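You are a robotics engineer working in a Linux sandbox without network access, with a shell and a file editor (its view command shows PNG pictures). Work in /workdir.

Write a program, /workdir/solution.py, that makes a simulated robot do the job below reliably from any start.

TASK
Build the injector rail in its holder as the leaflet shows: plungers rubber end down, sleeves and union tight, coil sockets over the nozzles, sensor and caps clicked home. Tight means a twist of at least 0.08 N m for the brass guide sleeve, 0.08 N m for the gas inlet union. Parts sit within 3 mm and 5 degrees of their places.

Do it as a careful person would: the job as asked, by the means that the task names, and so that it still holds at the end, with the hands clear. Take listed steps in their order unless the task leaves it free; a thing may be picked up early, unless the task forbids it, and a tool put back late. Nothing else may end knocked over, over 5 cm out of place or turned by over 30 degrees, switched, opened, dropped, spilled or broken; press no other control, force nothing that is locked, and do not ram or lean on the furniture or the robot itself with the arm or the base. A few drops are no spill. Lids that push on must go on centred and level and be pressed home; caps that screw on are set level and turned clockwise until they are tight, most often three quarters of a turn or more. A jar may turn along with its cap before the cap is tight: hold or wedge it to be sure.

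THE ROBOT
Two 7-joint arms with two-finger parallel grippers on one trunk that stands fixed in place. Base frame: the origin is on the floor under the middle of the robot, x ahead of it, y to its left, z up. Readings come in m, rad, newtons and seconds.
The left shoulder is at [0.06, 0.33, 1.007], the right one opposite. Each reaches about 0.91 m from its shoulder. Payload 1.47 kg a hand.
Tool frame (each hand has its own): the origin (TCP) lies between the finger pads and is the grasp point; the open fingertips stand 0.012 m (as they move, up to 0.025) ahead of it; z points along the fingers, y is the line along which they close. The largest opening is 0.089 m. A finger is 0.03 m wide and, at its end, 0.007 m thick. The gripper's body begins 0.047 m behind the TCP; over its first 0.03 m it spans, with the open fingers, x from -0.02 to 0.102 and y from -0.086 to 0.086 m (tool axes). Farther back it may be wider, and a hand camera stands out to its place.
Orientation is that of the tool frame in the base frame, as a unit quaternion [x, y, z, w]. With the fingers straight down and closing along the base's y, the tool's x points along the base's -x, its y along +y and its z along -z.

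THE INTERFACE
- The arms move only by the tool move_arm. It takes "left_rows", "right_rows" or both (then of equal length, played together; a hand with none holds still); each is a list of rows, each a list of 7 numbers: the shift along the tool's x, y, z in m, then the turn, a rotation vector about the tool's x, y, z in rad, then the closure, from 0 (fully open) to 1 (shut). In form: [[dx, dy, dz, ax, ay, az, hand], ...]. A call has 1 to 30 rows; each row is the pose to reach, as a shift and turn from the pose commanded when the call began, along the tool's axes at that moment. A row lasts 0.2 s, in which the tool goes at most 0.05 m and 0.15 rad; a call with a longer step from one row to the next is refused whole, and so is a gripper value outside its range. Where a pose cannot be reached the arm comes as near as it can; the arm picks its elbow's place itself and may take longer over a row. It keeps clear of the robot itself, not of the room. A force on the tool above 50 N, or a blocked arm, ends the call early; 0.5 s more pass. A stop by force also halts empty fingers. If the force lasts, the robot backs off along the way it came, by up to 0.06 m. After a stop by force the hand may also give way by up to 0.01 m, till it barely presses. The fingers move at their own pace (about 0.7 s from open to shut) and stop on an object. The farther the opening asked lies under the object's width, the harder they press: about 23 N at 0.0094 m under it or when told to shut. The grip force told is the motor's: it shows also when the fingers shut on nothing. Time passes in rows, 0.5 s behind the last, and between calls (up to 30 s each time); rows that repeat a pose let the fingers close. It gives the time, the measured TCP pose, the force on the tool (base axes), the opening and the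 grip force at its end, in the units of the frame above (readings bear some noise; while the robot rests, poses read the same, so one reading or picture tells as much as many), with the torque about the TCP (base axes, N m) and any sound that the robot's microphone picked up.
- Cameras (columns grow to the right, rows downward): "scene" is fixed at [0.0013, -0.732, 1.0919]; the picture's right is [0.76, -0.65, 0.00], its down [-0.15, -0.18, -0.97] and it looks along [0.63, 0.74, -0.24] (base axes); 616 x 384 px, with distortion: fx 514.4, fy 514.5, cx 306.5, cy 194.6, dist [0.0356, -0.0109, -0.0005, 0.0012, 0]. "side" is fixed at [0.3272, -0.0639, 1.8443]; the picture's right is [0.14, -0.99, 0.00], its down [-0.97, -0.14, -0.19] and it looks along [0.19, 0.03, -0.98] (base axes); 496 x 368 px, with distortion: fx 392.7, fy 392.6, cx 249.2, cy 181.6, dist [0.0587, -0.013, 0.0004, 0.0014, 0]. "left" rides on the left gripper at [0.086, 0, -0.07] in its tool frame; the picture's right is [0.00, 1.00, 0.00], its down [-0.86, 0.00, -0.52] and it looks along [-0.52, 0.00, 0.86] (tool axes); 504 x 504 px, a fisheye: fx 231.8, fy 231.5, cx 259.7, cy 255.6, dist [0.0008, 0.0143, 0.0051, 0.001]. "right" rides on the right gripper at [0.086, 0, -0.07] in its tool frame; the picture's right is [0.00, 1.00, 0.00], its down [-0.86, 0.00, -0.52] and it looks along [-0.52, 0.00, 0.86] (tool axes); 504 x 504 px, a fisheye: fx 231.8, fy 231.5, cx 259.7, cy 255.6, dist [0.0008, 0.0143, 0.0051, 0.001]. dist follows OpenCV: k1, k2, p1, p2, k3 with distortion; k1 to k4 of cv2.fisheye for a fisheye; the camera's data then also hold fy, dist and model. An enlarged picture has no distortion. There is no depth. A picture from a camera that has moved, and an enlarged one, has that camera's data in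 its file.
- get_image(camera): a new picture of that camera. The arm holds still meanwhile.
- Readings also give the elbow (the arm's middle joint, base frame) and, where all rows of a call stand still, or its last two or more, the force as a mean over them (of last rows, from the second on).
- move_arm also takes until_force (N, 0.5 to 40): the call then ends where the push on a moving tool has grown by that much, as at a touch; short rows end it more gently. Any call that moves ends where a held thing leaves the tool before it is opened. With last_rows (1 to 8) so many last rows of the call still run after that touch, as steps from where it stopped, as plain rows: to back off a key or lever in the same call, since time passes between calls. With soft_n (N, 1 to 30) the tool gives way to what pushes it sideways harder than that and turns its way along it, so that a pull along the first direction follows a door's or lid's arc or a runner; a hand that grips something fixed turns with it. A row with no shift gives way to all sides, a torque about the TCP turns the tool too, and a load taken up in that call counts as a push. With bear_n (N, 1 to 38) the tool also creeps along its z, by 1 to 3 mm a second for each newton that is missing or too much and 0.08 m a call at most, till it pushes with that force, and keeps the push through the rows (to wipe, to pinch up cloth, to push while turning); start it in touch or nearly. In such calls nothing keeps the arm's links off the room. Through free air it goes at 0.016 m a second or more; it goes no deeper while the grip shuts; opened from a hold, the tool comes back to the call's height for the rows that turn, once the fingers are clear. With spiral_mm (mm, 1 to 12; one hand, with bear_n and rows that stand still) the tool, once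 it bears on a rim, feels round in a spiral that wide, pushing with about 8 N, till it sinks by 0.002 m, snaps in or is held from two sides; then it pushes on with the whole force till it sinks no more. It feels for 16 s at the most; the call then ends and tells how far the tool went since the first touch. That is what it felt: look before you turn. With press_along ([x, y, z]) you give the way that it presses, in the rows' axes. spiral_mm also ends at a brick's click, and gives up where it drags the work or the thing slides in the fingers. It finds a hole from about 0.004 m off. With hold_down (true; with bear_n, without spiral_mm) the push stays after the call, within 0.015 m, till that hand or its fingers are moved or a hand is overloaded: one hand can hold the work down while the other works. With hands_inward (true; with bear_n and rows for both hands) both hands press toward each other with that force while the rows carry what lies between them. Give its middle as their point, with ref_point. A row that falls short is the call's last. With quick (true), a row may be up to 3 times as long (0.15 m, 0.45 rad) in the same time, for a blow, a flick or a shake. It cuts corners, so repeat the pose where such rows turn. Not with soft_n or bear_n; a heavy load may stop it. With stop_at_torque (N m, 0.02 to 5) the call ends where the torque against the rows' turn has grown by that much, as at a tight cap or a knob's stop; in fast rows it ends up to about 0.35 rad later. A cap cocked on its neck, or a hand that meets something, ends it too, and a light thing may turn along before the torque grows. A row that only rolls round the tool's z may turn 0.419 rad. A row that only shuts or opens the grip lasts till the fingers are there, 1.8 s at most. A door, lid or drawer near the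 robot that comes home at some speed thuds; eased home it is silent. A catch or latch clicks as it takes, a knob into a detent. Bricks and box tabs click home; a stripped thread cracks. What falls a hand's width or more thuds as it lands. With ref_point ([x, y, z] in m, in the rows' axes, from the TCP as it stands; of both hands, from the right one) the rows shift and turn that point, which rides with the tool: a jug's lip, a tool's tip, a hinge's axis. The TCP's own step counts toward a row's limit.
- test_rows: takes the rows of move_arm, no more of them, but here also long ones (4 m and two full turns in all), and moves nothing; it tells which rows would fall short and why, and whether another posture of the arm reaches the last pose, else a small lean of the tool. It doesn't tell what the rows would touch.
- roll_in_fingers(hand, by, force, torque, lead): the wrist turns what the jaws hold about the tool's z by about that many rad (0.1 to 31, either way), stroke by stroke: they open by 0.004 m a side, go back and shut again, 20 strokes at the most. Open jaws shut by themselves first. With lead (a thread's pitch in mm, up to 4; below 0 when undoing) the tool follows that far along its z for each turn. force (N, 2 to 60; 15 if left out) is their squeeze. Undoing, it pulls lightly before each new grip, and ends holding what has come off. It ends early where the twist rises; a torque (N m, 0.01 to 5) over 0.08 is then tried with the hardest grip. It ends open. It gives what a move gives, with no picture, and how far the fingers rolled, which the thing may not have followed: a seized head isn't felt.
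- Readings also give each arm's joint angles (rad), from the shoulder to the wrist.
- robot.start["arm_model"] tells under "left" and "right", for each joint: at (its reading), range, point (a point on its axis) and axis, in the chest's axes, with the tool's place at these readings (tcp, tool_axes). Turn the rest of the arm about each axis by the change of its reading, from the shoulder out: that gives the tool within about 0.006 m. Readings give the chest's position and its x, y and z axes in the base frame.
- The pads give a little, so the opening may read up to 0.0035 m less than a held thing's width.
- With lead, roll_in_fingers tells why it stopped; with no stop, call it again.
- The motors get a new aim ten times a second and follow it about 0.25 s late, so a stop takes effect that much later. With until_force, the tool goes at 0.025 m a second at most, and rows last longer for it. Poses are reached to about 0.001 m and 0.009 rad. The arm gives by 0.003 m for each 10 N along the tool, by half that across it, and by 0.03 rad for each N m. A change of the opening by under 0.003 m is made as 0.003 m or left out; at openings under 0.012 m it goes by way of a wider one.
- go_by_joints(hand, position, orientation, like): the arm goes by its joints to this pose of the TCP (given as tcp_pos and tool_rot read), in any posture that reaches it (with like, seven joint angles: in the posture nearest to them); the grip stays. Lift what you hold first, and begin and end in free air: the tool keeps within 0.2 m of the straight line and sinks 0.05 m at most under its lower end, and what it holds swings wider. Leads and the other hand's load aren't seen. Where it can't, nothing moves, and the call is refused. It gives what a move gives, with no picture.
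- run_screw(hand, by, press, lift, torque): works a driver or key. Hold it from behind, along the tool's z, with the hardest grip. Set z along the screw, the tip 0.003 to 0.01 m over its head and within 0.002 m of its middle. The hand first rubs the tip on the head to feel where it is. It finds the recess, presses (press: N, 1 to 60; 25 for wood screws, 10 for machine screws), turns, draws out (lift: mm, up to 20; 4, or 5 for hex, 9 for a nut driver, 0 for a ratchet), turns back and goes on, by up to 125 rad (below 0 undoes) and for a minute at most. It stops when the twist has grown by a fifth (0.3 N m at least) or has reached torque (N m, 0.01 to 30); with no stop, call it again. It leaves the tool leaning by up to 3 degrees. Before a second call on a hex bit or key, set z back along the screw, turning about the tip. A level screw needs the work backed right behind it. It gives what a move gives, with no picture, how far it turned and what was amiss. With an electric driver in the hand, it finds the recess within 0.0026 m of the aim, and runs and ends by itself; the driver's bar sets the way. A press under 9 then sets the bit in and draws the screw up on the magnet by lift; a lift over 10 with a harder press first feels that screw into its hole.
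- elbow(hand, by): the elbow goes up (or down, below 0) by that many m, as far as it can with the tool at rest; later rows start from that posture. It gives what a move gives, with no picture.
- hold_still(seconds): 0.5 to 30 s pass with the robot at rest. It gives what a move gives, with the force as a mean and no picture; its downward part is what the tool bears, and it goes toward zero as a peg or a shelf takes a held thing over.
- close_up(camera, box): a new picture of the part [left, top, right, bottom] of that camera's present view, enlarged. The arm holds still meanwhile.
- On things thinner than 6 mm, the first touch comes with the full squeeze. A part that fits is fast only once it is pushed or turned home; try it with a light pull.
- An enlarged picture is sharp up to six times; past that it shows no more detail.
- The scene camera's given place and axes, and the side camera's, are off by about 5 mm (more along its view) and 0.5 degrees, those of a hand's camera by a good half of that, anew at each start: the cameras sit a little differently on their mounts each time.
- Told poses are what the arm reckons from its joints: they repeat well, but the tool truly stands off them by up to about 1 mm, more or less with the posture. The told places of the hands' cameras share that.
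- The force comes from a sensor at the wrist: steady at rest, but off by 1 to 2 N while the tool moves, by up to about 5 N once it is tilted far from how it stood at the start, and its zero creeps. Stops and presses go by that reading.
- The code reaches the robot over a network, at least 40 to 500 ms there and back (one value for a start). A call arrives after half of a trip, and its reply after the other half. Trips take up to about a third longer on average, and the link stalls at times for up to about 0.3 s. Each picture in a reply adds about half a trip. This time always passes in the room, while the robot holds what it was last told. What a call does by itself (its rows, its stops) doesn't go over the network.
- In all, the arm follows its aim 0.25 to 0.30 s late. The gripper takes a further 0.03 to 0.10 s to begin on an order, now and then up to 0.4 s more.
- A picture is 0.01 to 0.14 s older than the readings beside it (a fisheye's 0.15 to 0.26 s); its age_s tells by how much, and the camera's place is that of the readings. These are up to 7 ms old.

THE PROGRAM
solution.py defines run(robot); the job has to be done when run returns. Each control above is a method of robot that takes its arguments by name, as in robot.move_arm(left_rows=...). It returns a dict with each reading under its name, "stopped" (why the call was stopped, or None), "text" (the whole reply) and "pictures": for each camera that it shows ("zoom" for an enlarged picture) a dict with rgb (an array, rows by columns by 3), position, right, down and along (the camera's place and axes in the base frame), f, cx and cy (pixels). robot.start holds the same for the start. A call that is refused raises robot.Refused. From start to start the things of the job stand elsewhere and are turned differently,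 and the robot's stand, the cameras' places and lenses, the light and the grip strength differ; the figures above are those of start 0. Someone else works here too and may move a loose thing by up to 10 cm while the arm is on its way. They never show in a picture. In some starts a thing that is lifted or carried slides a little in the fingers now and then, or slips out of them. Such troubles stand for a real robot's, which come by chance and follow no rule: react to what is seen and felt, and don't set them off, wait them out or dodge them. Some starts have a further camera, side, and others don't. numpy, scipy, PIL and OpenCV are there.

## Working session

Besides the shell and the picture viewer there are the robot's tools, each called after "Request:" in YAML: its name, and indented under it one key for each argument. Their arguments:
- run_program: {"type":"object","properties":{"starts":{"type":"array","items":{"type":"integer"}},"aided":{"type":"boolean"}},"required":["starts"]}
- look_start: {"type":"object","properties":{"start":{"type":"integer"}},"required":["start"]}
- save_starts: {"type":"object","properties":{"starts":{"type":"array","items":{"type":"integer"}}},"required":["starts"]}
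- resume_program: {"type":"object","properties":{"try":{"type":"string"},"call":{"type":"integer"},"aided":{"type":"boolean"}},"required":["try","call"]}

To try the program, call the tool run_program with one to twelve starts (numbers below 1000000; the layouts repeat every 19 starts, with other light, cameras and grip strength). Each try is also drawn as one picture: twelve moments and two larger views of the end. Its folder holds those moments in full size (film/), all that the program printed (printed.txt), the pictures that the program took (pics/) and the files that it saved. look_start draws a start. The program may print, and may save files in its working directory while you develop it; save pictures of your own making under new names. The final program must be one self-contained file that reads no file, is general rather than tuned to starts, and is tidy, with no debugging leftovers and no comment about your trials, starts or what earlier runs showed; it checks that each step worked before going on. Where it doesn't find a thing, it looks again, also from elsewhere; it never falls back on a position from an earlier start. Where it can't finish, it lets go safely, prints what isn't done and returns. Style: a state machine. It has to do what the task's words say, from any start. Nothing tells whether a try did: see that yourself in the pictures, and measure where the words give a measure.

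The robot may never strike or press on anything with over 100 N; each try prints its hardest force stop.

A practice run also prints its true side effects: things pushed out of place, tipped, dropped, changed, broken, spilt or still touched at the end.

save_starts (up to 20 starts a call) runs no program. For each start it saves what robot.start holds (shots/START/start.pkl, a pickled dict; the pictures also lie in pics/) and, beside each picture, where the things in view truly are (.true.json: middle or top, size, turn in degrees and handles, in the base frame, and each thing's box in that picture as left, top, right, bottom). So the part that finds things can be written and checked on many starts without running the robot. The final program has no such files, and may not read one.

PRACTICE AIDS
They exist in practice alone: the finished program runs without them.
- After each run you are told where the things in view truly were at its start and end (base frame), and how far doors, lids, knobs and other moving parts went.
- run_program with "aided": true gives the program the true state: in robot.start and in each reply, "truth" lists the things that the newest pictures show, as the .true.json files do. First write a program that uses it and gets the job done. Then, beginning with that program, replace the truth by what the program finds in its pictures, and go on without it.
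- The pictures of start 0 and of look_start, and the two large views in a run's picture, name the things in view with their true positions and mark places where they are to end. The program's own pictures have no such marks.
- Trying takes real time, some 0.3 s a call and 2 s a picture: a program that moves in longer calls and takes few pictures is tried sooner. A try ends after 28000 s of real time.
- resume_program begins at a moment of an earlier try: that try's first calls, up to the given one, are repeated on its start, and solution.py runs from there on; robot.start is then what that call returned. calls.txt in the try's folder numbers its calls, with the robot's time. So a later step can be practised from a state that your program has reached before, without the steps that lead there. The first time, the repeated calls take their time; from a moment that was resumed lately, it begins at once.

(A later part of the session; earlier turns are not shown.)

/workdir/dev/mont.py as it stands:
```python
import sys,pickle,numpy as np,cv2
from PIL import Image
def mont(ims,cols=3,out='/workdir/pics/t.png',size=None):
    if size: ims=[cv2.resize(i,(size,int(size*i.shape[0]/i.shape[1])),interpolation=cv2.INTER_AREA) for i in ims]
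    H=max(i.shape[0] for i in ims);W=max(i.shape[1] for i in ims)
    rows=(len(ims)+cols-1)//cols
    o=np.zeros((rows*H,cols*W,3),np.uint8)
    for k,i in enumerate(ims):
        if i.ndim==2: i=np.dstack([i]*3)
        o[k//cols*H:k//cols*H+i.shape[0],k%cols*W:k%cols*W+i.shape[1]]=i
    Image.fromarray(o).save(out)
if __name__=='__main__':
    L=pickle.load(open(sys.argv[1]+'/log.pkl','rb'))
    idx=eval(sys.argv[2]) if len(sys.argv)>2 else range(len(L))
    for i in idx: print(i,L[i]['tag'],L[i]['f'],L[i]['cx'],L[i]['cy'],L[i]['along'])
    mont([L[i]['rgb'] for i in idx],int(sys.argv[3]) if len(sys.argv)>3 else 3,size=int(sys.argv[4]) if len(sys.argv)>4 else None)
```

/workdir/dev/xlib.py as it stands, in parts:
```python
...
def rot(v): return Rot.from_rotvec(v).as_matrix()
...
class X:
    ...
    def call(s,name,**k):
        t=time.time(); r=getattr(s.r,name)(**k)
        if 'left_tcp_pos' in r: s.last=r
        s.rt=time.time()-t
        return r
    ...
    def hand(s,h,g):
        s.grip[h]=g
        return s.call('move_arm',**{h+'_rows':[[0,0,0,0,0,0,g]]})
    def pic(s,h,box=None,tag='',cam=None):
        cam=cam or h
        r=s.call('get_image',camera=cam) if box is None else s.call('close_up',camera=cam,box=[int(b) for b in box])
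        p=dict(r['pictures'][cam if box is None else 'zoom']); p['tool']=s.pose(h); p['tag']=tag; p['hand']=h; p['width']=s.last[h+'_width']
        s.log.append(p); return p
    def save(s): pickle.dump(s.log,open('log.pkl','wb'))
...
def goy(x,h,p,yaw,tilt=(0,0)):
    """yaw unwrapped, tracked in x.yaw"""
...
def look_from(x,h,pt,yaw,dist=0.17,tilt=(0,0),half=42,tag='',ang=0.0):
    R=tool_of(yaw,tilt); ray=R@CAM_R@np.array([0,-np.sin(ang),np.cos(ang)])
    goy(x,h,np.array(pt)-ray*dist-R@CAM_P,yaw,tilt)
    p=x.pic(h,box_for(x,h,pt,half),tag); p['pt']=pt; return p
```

View /workdir/runs/007_start0/film.png

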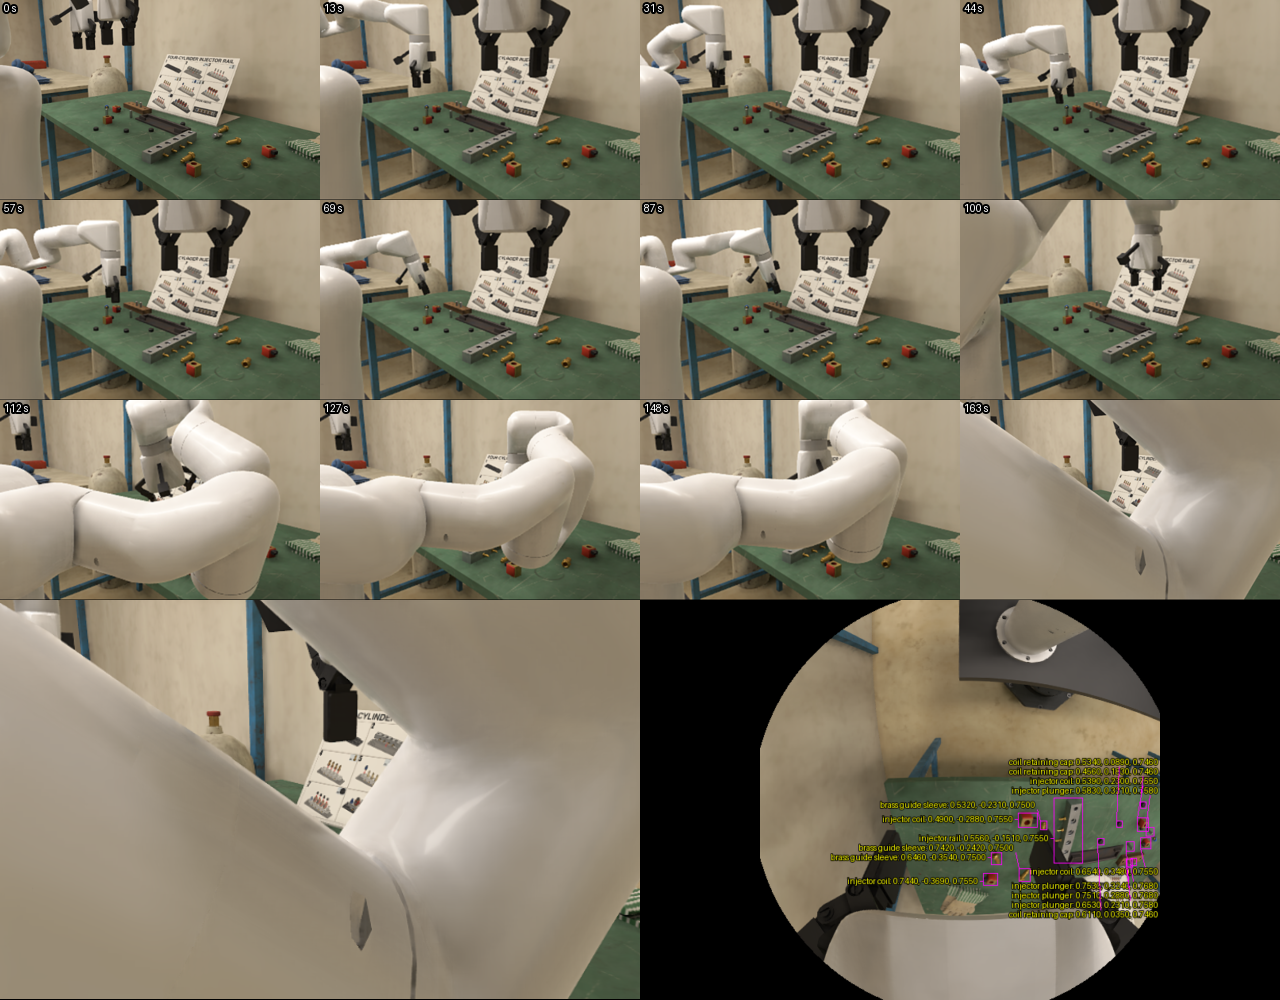

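```bash
cd /workdir; cat dev/xlib.py > solution.py; cat >> solution.py <<'E'
def run(robot):
    x=X(robot)
    goy(x,'right',[0.3,-0.45,1.05],-1)
    for h,s in (('left',1),('right',-1)):
        for p,yaw,t in [((0.45,0.35,0.95),0.5,(0,0)),((0.6,0.35,0.95),0.5,(0,0)),((0.6,0.15,0.95),0.3,(0,0)),((0.5,0.2,0.92),1.2,(0,0)),((0.5,0.2,0.92),2.2,(0,0)),((0.5,0.2,0.92),3.2,(0,0)),((0.5,0.2,0.92),4.2,(0,0)),((0.5,0.2,0.92),1.5,(0.4,0)),((0.5,0.2,0.92),1.5,(-0.4,0)),((0.5,0.2,0.92),0.8,(0,-0.4)),((0.45,0.2,0.92),0.8,(0,0.3))]:
            goy(x,h,np.array(p)*[1,s,1],yaw*s,t)
            x.pic(h,[140,70,380,310],'cal')
        goy(x,h,[0.5,0.35*s,0.88],2.8*s)
        for g in (0,0.5,0.8,1):
            x.hand(h,g); x.pic(h,[150,200,370,420],'fing')
        x.hand(h,0)
        if h=='left':
            for tag,pt in [('coil',(0.539,0.23,0.755)),('plunger',(0.583,0.321,0.758)),('cap',(0.456,0.183,0.746)),('sensor',(0.66,0.425,0.75)),('hl',(0.68,0.16,0.75)),('block',(0.752,0.306,0.76))]:
                for yaw,t,ang in ((0.8,(0,0),0.45),(0.6,(0,-0.35),0.1),(1.8,(0,0),0.05),(3.0,(0,0),0.1)):
                    if pt[0]>0.7 and (yaw>2 or ang>0.4): continue
                    look_from(x,h,pt,yaw,0.19,t,42 if tag not in('hl','block') else 90,tag,ang)
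        else:
            for tag,pt in [('sleeve',(0.532,-0.231,0.75)),('union',(0.765,-0.165,0.75)),('rail',(0.556,-0.151,0.76)),('hr',(0.68,-0.08,0.75))]:
                for yaw,t,ang in ((-0.8,(0,0),0.45),(-0.6,(0,-0.35),0.1),(-1.8,(0,0),0.05),(-3.0,(0,0),0.1)):
                    if pt[0]>0.7 and yaw<-2: continue
                    look_from(x,h,pt,yaw,0.19 if tag!='rail' else 0.25,t,{'hr':90,'rail':120}.get(tag,42),tag,ang)
        goy(x,h,[0.3,0.45*s,1.05],s)
        r=x.call('elbow',hand=h,by=0.2); print(r['text'])
    x.save()
E
```

```text
(no output)
```

Request:
run_program:
  starts: [0]

```text
start 0: the program ran to its end; ended at 239 s after 143 calls; force stops 0; side effects: none; picture: runs/008_start0/film.png
truly, at the start (base frame, m): injector rail middle [0.556, -0.151, 0.755], turned 10.0 degrees; injector plunger middle [0.583, 0.321, 0.758], turned 164.0 degrees; injector coil middle [0.654, 0.348, 0.755], turned 4.0 degrees; injector plunger middle [0.753, 0.324, 0.768], turned -93.0 degrees; injector coil middle [0.539, 0.23, 0.755], turned 92.0 degrees; injector plunger middle [0.751, 0.288, 0.768], turned -93.0 degrees; injector coil middle [0.744, -0.369, 0.755], turned -18.0 degrees; injector plunger middle [0.653, 0.231, 0.758], turned 112.0 degrees; injector coil middle [0.49, -0.288, 0.755], turned 179.0 degrees; brass guide sleeve middle [0.742, -0.242, 0.75], turned 157.0 degrees; coil retaining cap middle [0.456, 0.183, 0.746], turned -43.0 degrees; brass guide sleeve middle [0.532, -0.231, 0.75], turned -177.0 degrees; coil retaining cap middle [0.611, 0.035, 0.746], turned -103.0 degrees; brass guide sleeve middle [0.646, -0.354, 0.75], turned 20.0 degrees; coil retaining cap middle [0.534, 0.089, 0.746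], turned 132.0 degrees; brass guide sleeve middle [0.815, -0.146, 0.75], turned 180.0 degrees
truly, at the end (base frame, m): injector rail middle [0.556, -0.151, 0.755], turned 10.0 degrees; injector plunger middle [0.583, 0.321, 0.758], turned 164.0 degrees; injector coil middle [0.654, 0.348, 0.755], turned 4.0 degrees; injector plunger middle [0.753, 0.324, 0.768], turned -93.0 degrees; injector coil middle [0.539, 0.23, 0.755], turned 92.0 degrees; injector plunger middle [0.751, 0.288, 0.768], turned -93.0 degrees; injector coil middle [0.744, -0.369, 0.755], turned -18.0 degrees; injector plunger middle [0.653, 0.231, 0.758], turned 112.0 degrees; injector coil middle [0.49, -0.288, 0.755], turned 179.0 degrees; brass guide sleeve middle [0.742, -0.242, 0.75], turned 157.0 degrees; coil retaining cap middle [0.456, 0.183, 0.746], turned -43.0 degrees; brass guide sleeve middle [0.532, -0.231, 0.75], turned -177.0 degrees; coil retaining cap middle [0.611, 0.035, 0.746], turned -103.0 degrees; brass guide sleeve middle [0.646, -0.354, 0.75], turned 20.0 degrees; coil retaining cap middle [0.534, 0.089, 0.746], turned 132.0 degrees; brass guide sleeve middle [0.815, -0.146, 0.75], turned 180.0 degrees
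1, 0.845, -0.824]
right [ 0.5273 -0.2317  0.8518] -3.0 [0. 0.] err [-0.2896  0.6714 -0.0549] 0.005 [2.552, -0.264, -2.32, 2.168, -0.262, 0.81, 0.255]
right [ 0.8128 -0.2142  0.8692] -0.8 [0. 0.] err [-48.4787  -3.0053  -2.6995] 0.372 [3.061, -1.3, -2.012, 0.504, -1.058, 1.604, -1.597]
right [ 0.7338 -0.1677  0.8469] -0.6 [ 0.   -0.35] err [ 0.4027 -0.3134 -0.4323] 0.005 [2.618, -1.114, -1.932, 1.478, -1.351, 1.063, -1.634]
right [ 0.7658 -0.1614  0.8475] -1.8 [0. 0.] err [-5.3462 -1.3272 -0.5798] 0.103 [3.058, -1.426, -1.597, 0.599, -1.48, 1.646, -0.92]
right [ 0.5999 -0.1962  0.9389] -0.8 [0. 0.] err [0.1544 0.148  0.6532] 0.007 [2.4, -1.319, -1.33, 1.627, -1.3, 1.785, -1.401]
right [ 0.4863 -0.1392  0.9006] -0.6 [ 0.   -0.35] err [ 0.5914 -0.0995  0.0783] 0.01 [2.175, -1.374, -1.279, 2.332, -1.569, 1.588, -1.143]
right [ 0.5633 -0.1198  0.9104] -1.8 [0. 0.] err [-0.1838  0.3797  0.2318] 0.002 [2.498, -1.319, -1.388, 1.719, -1.293, 1.71, -0.223]
right [ 0.5767 -0.1481  0.916 ] -3.0 [0. 0.] err [ 0.4118 -0.449  -0.1933] 0.005 [2.436, -1.218, -1.454, 1.703, -1.204, 1.637, 0.89]
right [ 0.7278 -0.1292  0.8692] -0.8 [0. 0.] err [-0.5787  0.9947  0.5005] 0.007 [2.985, -1.377, -1.587, 0.815, -1.422, 1.689, -1.681]
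right [ 0.6488 -0.0827  0.8469] -0.6 [ 0.   -0.35] err [ 0.0027 -0.3134 -0.0323] 0.004 [2.585, -1.363, -1.58, 1.723, -1.693, 1.395, -1.346]
right [ 0.6808 -0.0764  0.8475] -1.8 [0. 0.] err [-0.0462  1.4728 -0.0798] 0.007 [2.923, -1.393, -1.587, 1.075, -1.401, 1.646, -0.478]
right [ 0.6753 -0.0807  0.8518] -3.0 [0. 0.] err [ 0.4104 -0.5286  0.4451] 0.004 [2.878, -1.367, -1.604, 1.141, -1.37, 1.623, 0.737]
right [ 0.3  -0.45  1.05] -1 [0. 0.] err [-1.2  0.  -0.4] 0.004 [1.562, -1.71, -0.555, 2.257, -0.89, 2.403, -1.234]
time: 239.1
left_tcp_pos: [0.3016, 0.4511, 1.0512]
left_tool_rot: [-0.479, 0.878, 0.0, -0.003]
left_wrist_force: [0.1, 0.2, 0.4]
left_wrist_torque: [-0.03, 0.02, 0.01]
left_width: 0.0888
left_finger_force: 0.1
left_joint angles: [-0.344, -0.724, -0.084, 2.409, -0.054, 1.459, -2.545]
left_elbow: [-0.0871, 0.282, 1.261]
right_tcp_pos: [0.2993, -0.4498, 1.05]
right_tool_rot: [0.479, 0.878, -0.001, 0.0]
right_wrist_force: [-0.3, 0.3, 0.1]
right_wrist_torque: [-0.03, -0.04, 0.0]
right_width: 0.0888
right_finger_force: 0.2
right_joint angles: [0.508, -0.972, -0.592, 2.388, -0.482, 1.63, -2.026]
right_elbow: [-0.1159, -0.4611, 1.208]
chest position: [-0.0002, 0.0001, 1.007]
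chest axes: [[1.0, 0.0, 0.0], [0.0, 1.0, -0.0001], [0.0, 0.0001, 1.0]]
```

```bash
cd /workdir; head -36 runs/008_start0/printed.txt | cut -c1-150 | sed 's/err \[[^]]*\]//'; python3 dev/mont.py runs/008_start0 "range(15,31)" 4 400 >/dev/null
```

```text
right [ 0.3  -0.45  1.05] -1 [0. 0.]  0.002 [0.447, -0.941, -0.569, 2.391, -0.449, 1.602, -2.07]
left [0.45 0.35 0.95] 0.5 [0. 0.]  0.002 [0.447, -0.274, -0.469, 2.347, -0.143, 1.045, -2.576]
left [0.6  0.35 0.95] 0.5 [0. 0.]  0.004 [0.401, 0.278, -0.494, 1.773, 0.148, 1.126, -2.78]
left [0.6  0.15 0.95] 0.3 [0. 0.]  0.004 [0.623, 0.367, -0.358, 1.641, 0.136, 1.161, -2.606]
left [0.5  0.2  0.92] 1.2 [0. 0.]  0.005 [0.719, 0.016, -0.431, 2.168, 0.007, 0.956, -1.662]
left [0.5  0.2  0.92] 2.2 [0. 0.]  0.006 [0.7, 0.023, -0.417, 2.159, 0.017, 0.963, -0.668]
left [0.5  0.2  0.92] 3.2 [0. 0.]  0.007 [0.689, 0.019, -0.401, 2.161, 0.0, 0.965, 0.349]
left [0.5  0.2  0.92] 4.2 [0. 0.]  0.004 [0.674, 0.021, -0.389, 2.157, 0.012, 0.965, 1.335]
left [0.5  0.2  0.92] 1.5 [0.4 0. ]  0.008 [0.641, 0.143, -0.194, 2.018, -0.363, 1.185, -1.031]
left [0.5  0.2  0.92] 1.5 [-0.4  0. ]  0.004 [0.44, -0.01, -0.316, 2.241, 0.504, 0.923, -1.827]
left [0.5  0.2  0.92] 0.8 [ 0.  -0.4]  0.005 [0.403, -0.185, -0.096, 2.524, -0.333, 0.438, -1.758]
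left [0.45 0.2  0.92] 0.8 [0.  0.3]  0.007 [0.445, 0.086, -0.173, 2.049, 0.103, 1.3, -2.117]
left [0.5  0.35 0.88] 2.8 [0. 0.]  0.006 [0.288, 0.019, -0.333, 2.29, 0.002, 0.833, -0.384]
left [0.5868 0.2792 0.8742] 0.8 [0. 0.]  0.002 [0.281, 0.305, -0.202, 1.936, 0.079, 0.909, -2.304]
left [0.5078 0.2327 0.8519] 0.6 [ 0.   -0.35]  0.007 [0.382, -0.007, -0.173, 2.552, -0.281, 0.267, -2.066]
left [0.5398 0.2264 0.8525] 1.8 [0. 0.]  0.006 [0.394, 0.22, -0.188, 2.122, 0.063, 0.799, -1.178]
left [0.5343 0.2307 0.8568] 3.0 [0. 0.]  0.004 [0.497, 0.201, -0.298, 2.14, 0.077, 0.813, 0.01]
left [0.6308 0.3702 0.8772] 0.8 [0. 0.]  0.004 [0.054, 0.433, -0.143, 1.738, 0.068, 0.976, -2.459]
left [0.5518 0.3237 0.8549] 0.6 [ 0.   -0.35]  0.007 [0.108, 0.072, -0.093, 2.454, 0.016, 0.265, -2.534]
left [0.5838 0.3174 0.8555] 1.8 [0. 0.]  0.007 [0.206, 0.316, -0.194, 1.983, 0.073, 0.845, -1.365]
left [0.5783 0.3217 0.8598] 3.0 [0. 0.]  0.003 [0.382, 0.307, -0.389, 1.997, 0.154, 0.867, -0.232]
left [0.5038 0.2322 0.8652] 0.8 [0. 0.]  0.008 [0.298, 0.089, -0.084, 2.251, 0.012, 0.799, -2.142]
left [0.4248 0.1857 0.8429] 0.6 [ 0.   -0.35]  0.007 [0.297, -0.182, 0.08, 2.758, -0.452, 0.267, -1.74]
left [0.4568 0.1794 0.8435] 1.8 [0. 0.]  0.004 [0.3, 0.044, 0.061, 2.379, -0.003, 0.721, -0.974]
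left [0.4513 0.1837 0.8478] 3.0 [0. 0.]  0.006 [0.311, 0.01, 0.049, 2.407, -0.007, 0.717, 0.222]
left [0.7078 0.4742 0.8692] 0.8 [0. 0.]  0.009 [-0.265, 0.78, 0.073, 1.197, -0.047, 1.169, -2.539]
left [0.6288 0.4277 0.8469] 0.6 [ 0.   -0.35]  0.006 [-0.368, 0.333, 0.192, 2.126, 0.016, 0.342, -2.756]
left [0.6608 0.4214 0.8475] 1.8 [0. 0.]  0.007 [-0.061, 0.588, -0.113, 1.583, 0.072, 0.976, -1.531]
left [0.6553 0.4257 0.8518] 3.0 [0. 0.]  0.004 [0.091, 0.583, -0.311, 1.602, 0.208, 0.991, -0.428]
left [0.7278 0.2092 0.8692] 0.8 [0. 0.]  0.004 [0.103, 0.85, 0.133, 1.082, -0.11, 1.218, -2.115]
left [0.6488 0.1627 0.8469] 0.6 [ 0.   -0.35]  0.003 [0.195, 0.431, 0.098, 1.953, -0.326, 0.44, -1.993]
left [0.6808 0.1564 0.8475] 1.8 [0. 0.]  0.007 [0.307, 0.719, -0.049, 1.358, 0.038, 1.066, -1.084]
left [0.6753 0.1607 0.8518] 3.0 [0. 0.]  0.002 [0.452, 0.7, -0.253, 1.407, 0.185, 1.058, 0.023]
left [0.7208 0.3087 0.8569] 0.6 [ 0.   -0.35]  0.002 [-0.108, 0.552, 0.162, 1.74, -0.18, 0.51, -2.388]
left [0.7528 0.3024 0.8575] 1.8 [0. 0.]  0.006 [0.077, 0.932, -0.068, 0.965, 0.056, 1.243, -1.325]
left [0.3  0.45 1.05] 1 [0. 0.]  0.006 [-0.093, -0.75, -0.255, 2.403, -0.171, 1.478, -2.409]
```

View /workdir/pics/t.png

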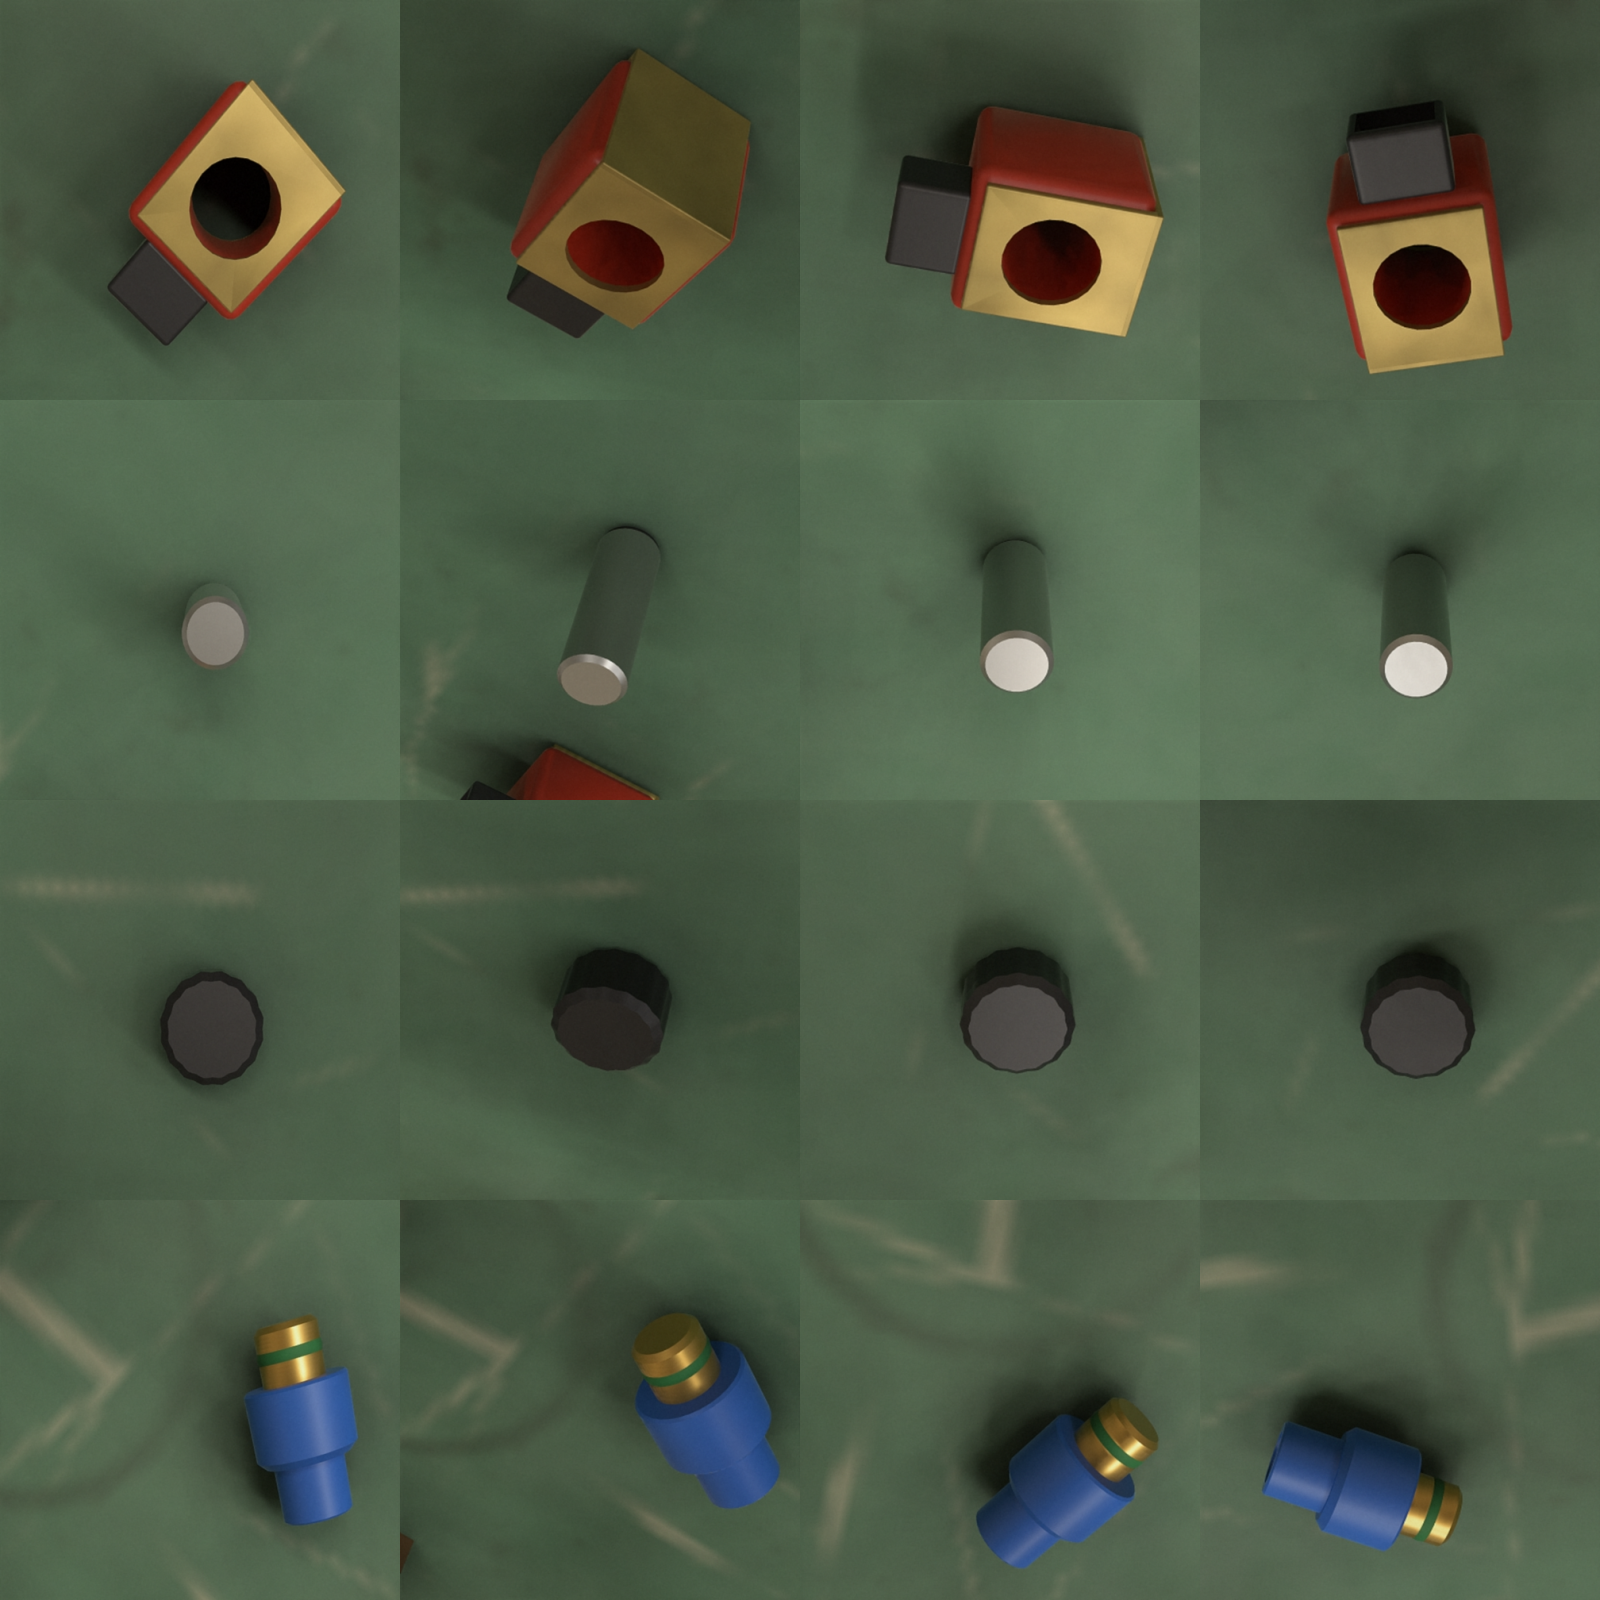

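```bash
cd /workdir; python3 -c "
import pickle
L=pickle.load(open('runs/008_start0/log.pkl','rb')); print([(i,p['tag']) for i,p in enumerate(L) if i>30])"; python3 dev/mont.py runs/008_start0 "[31,32,33,35,52,53,54,55,57,58,59,60,62,63,64,66]" 4 400 >/dev/null
```

```text
[(31, 'hl'), (32, 'hl'), (33, 'hl'), (34, 'hl'), (35, 'block'), (36, 'block'), (37, 'cal'), (38, 'cal'), (39, 'cal'), (40, 'cal'), (41, 'cal'), (42, 'cal'), (43, 'cal'), (44, 'cal'), (45, 'cal'), (46, 'cal'), (47, 'cal'), (48, 'fing'), (49, 'fing'), (50, 'fing'), (51, 'fing'), (52, 'sleeve'), (53, 'sleeve'), (54, 'sleeve'), (55, 'sleeve'), (56, 'union'), (57, 'union'), (58, 'union'), (59, 'rail'), (60, 'rail'), (61, 'rail'), (62, 'rail'), (63, 'hr'), (64, 'hr'), (65, 'hr'), (66, 'hr')]
```

View /workdir/pics/t.png

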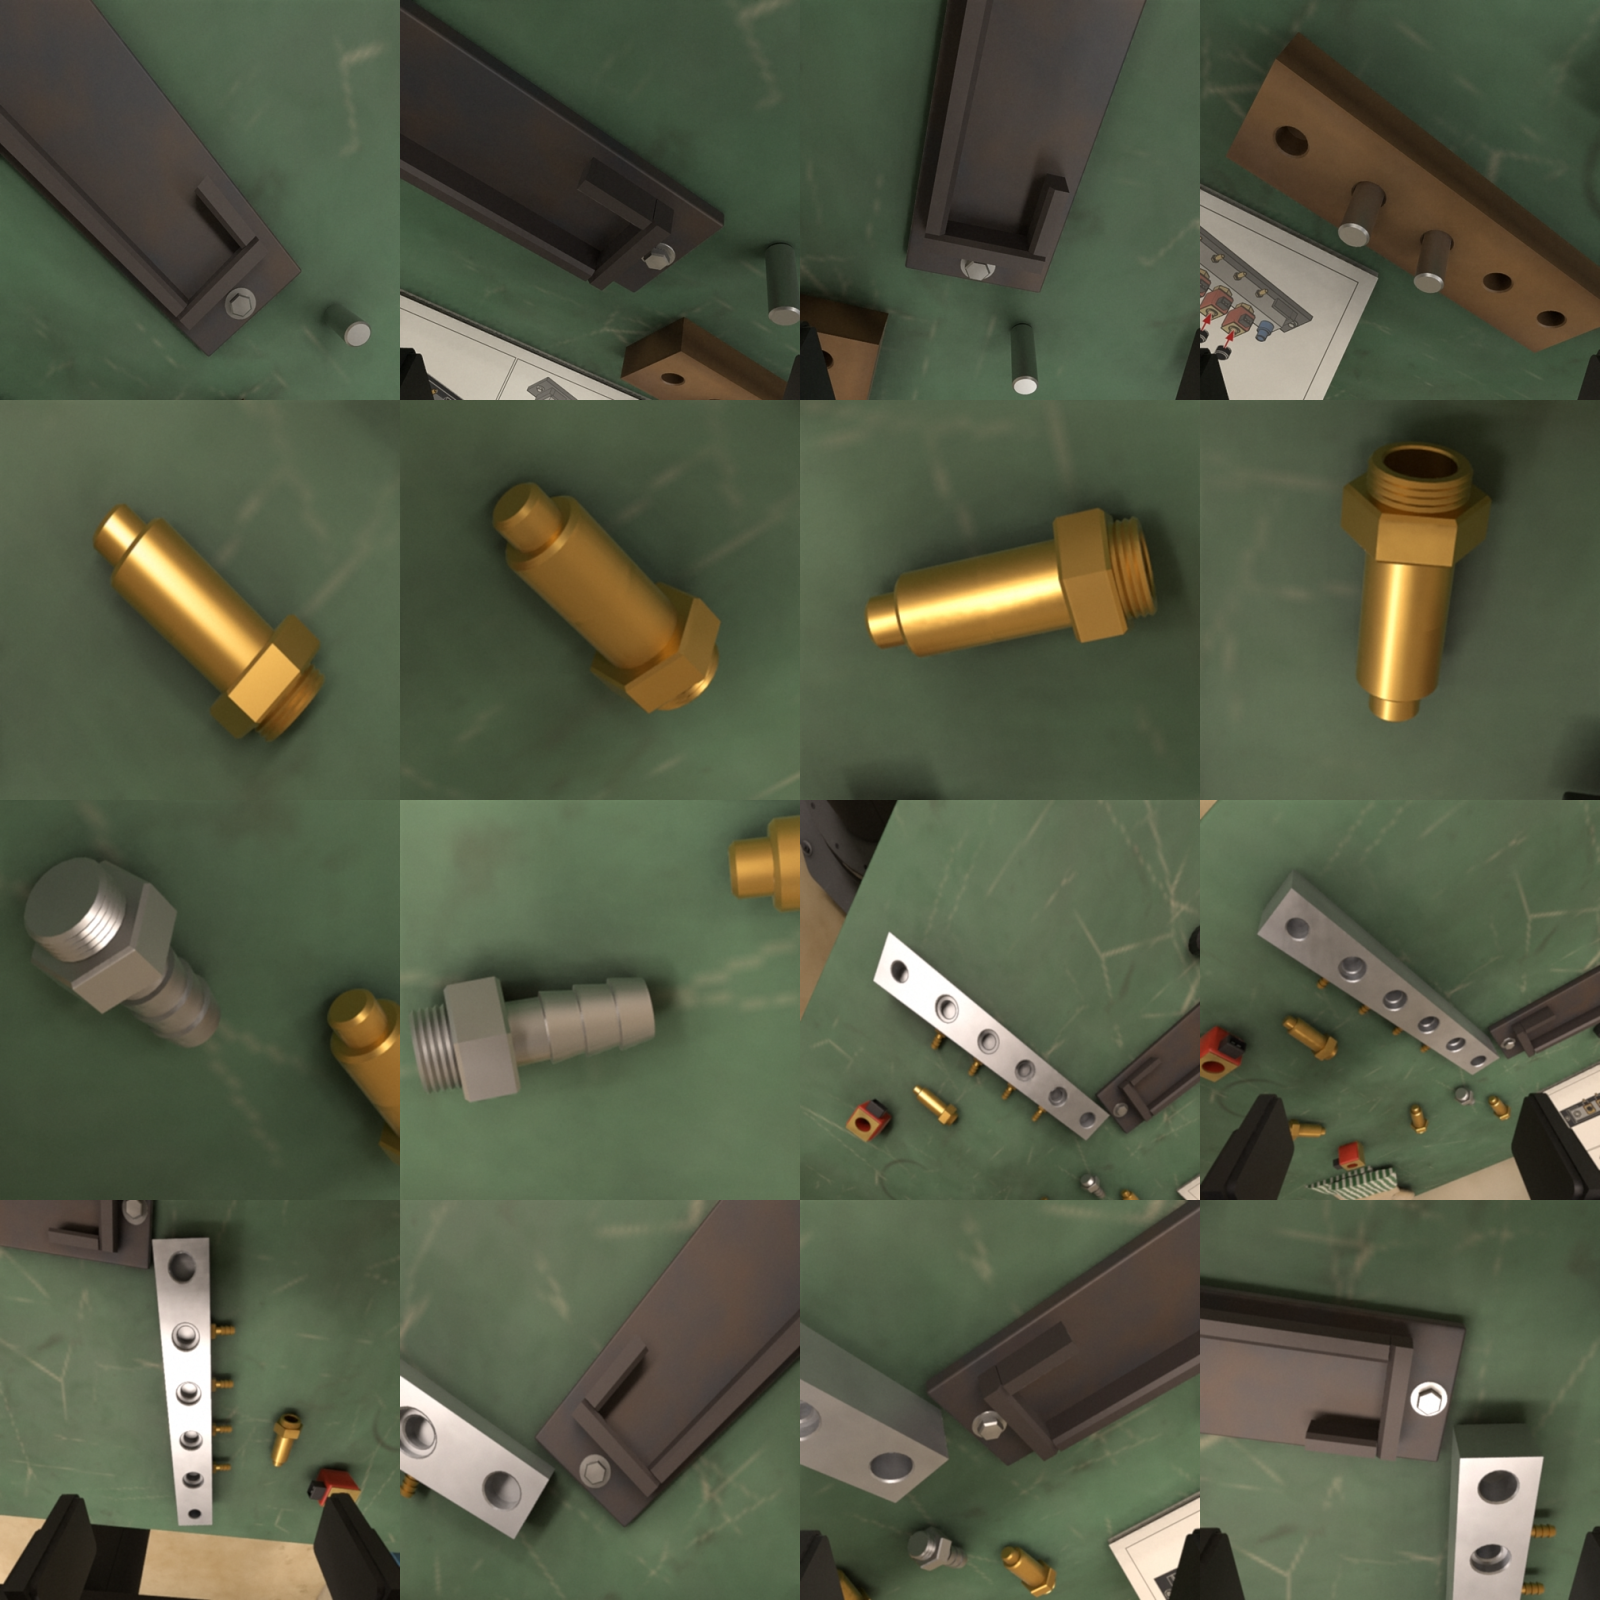

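```bash
cd /workdir; cat > dev/cal0.py <<'E'
import sys; sys.path.insert(0,'/workdir/dev')
from xlib import *
from scipy.optimize import least_squares
def camR(p):
    M=np.array([p['right'],p['down'],p['along']]).T; u,s,v=np.linalg.svd(M); return u@v
def fix(p,d):
    R=camR(p); return np.array(p['position'])+R@d[:3],R@rot(d[3:6])
def K(p): return np.array([[p['f'],0,p['cx']],[0,p['f'],p['cy']],[0,0,1]])
def homog(p,d,z,org,res):
    c,R=fix(p,d); A=np.array([[res,0,org[0]-c[0]],[0,res,org[1]-c[1]],[0,0,z-c[2]]]); return K(p)@R.T@A
def matches(V,d,z,res=0.0007):
    org=np.array([0.25,-0.7]); size=(int(0.8/res),int(1.4/res)); O=[]
    for p in V:
        H=homog(p,d,z,org,res); im=cv2.warpPerspective(p['rgb'],H,size,flags=cv2.WARP_INVERSE_MAP|cv2.INTER_LINEAR).astype(np.float32)+3
        yy,xx=np.mgrid[:size[1],:size[0]]; w=H[2,0]*xx+H[2,1]*yy+H[2,2]
        g=(im[...,1]>1.08*im[...,0])&(im[...,1]>1.08*im[...,2])&(w>0.05)&(w<0.42)
        m=cv2.morphologyEx(g.astype(np.uint8),cv2.MORPH_CLOSE,np.ones((7,7)))
        m=cv2.erode(m,np.ones((45,45)))
        l=np.log(im[...,0]/im[...,1]); l=np.log(im[...,0]); l=cv2.GaussianBlur(l,(0,0),1.2)-cv2.GaussianBlur(l,(0,0),5)
        O.append((l,m,H))
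    out=[]
    for i in range(len(V)):
        for j in range(i+1,len(V)):
            m=O[i][1]&O[j][1]
            if m.sum()<2000: continue
            pts=cv2.goodFeaturesToTrack(O[i][0],25,0.02,25,mask=m,blockSize=15)
            if pts is None: continue
            for u,v in pts[:,0].astype(int):
                h=16;s=14
                if min(u,v)<h+s or u+h+s>=size[0] or v+h+s>=size[1]: continue
                r=cv2.matchTemplate(O[j][0][v-h-s:v+h+s+1,u-h-s:u+h+s+1],O[i][0][v-h:v+h+1,u-h:u+h+1],cv2.TM_CCOEFF_NORMED)
                _,mx,_,(a,b)=cv2.minMaxLoc(r)
                if mx<0.75 or not(0<a<2*s and 0<b<2*s): continue
                N=r[b-1:b+2,a-1:a+2]; g=np.array([N[1,2]-N[1,0],N[2,1]-N[0,1]])/2
                xy=(N[2,2]+N[0,0]-N[0,2]-N[2,0])/4
                Hs=np.array([[N[1,2]+N[1,0]-2*N[1,1],xy],[xy,N[2,1]+N[0,1]-2*N[1,1]]])
                if np.linalg.eigvalsh(Hs)[1]>-0.008: continue
                o=-np.linalg.solve(Hs,g)
                q1=np.linalg.inv(K(V[i]))@O[i][2]@[u,v,1]; q2=np.linalg.inv(K(V[j]))@O[j][2]@[u+a-s+o[0],v+b-s+o[1],1]
                out.append([i,j,*q1,*q2])
    return np.array(out)
def solve(V,M,free=False):
    I=M[:,0].astype(int);J=M[:,1].astype(int); n=len(V)
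    def f(x):
        C=[fix(p,x[:6]+(x[7+6*k:13+6*k] if free else 0)) for k,p in enumerate(V)]; c=np.array([a for a,b in C]);R=np.array([b for a,b in C])
        def hit(I,q):
            r=np.einsum('nij,nj->ni',R[I],q); return (c[I]+r*((x[6]-c[I][:,2])/r[:,2])[:,None])[:,:2]
        r=(hit(I,M[:,2:5])-hit(J,M[:,5:8])).ravel()/0.0003
        return np.r_[r,x[7:]/np.tile([3e-4]*3+[1e-3]*3,n)] if free else r
    s=least_squares(f,np.r_[np.zeros(6),0.74,np.zeros(6*n if free else 0)],loss='soft_l1',x_scale=1e-3)
    print(len(M),'med res mm',np.median(np.abs(s.fun[:2*len(M)]))*0.3,s.x[:7]*1000)
    if free: print((s.x[7:].reshape(-1,6)*1000).std(0))
    return s.x
if __name__=='__main__':
    L=pickle.load(open(sys.argv[1]+'/log.pkl','rb')); out={}
    for h in ('left','right'):
        V=[p for p in L if p['hand']==h and p['tag']=='cal']
        x=np.r_[np.zeros(6),0.74]
        for it in range(2):
            t=time.time();M=matches(V,x[:6],x[6]); x=solve(V,M); print(time.time()-t)
        y=solve(V,M,True); out[h]=y[:7]
    pickle.dump(out,open(sys.argv[1]+'/cal.pkl','wb'))
E
python3 dev/cal0.py runs/008_start0;python3 dev/cal0.py runs/007_start0
```

```text
897 med res mm 0.260034721176125 [ -1.0736  -2.1463   0.6112  -4.8414  -2.8624  -1.943  741.0512]
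5.640055179595947
912 med res mm 0.2563031451136427 [ -1.0563  -2.1989   0.6128  -5.0064  -2.9164  -2.0516 741.0337]
5.256850481033325
912 med res mm 0.08109806027323252 [ -1.3672  -1.6546   0.8218  -4.3713  -2.1278  -2.2073 741.924 ]
[0.1433 0.26   0.1404 0.5243 0.5734 0.7321]
1044 med res mm 0.2821716575262187 [ -1.7319   1.6978  -3.8267  -3.9109   3.806    3.5799 739.4386]
5.895033359527588
1062 med res mm 0.27637402555212576 [ -1.7674   1.6537  -3.8596  -4.1073   3.8907   3.638  739.4684]
5.886247634887695
1062 med res mm 0.08365557414141689 [ -1.2443   1.877   -3.7672  -3.7631   2.2899   4.7501 740.1969]
[0.16   0.2028 0.2197 0.5659 0.6959 0.5984]
832 med res mm 0.15613073096248933 [ -1.7957  -1.6176   0.8051  -4.2131  -0.5467  -0.2657 741.2734]
4.347857236862183
822 med res mm 0.15385409933441063 [ -1.83    -1.5746   0.8238  -4.0204  -0.517   -0.2331 741.2749]
4.056413650512695
822 med res mm 0.07081705474817901 [ -1.531   -1.7625   0.6933  -5.4305  -0.8434  -1.8007 741.2414]
[0.1247 0.1019 0.2232 0.4838 0.4209 0.2265]
888 med res mm 0.23111860696856112 [ -1.1446   1.0958  -3.3494  -3.8704   1.6775   4.1865 739.494 ]
4.2048656940460205
907 med res mm 0.2321248546442306 [ -1.1671   1.2382  -3.3865  -3.5958   1.7304   4.2363 739.5093]
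3.655738592147827
907 med res mm 0.08124759320435326 [ -1.1679   1.2817  -3.5295  -4.3529   2.7018   4.5908 739.6714]
[0.1434 0.1684 0.2337 0.5956 0.4071 0.5097]
```

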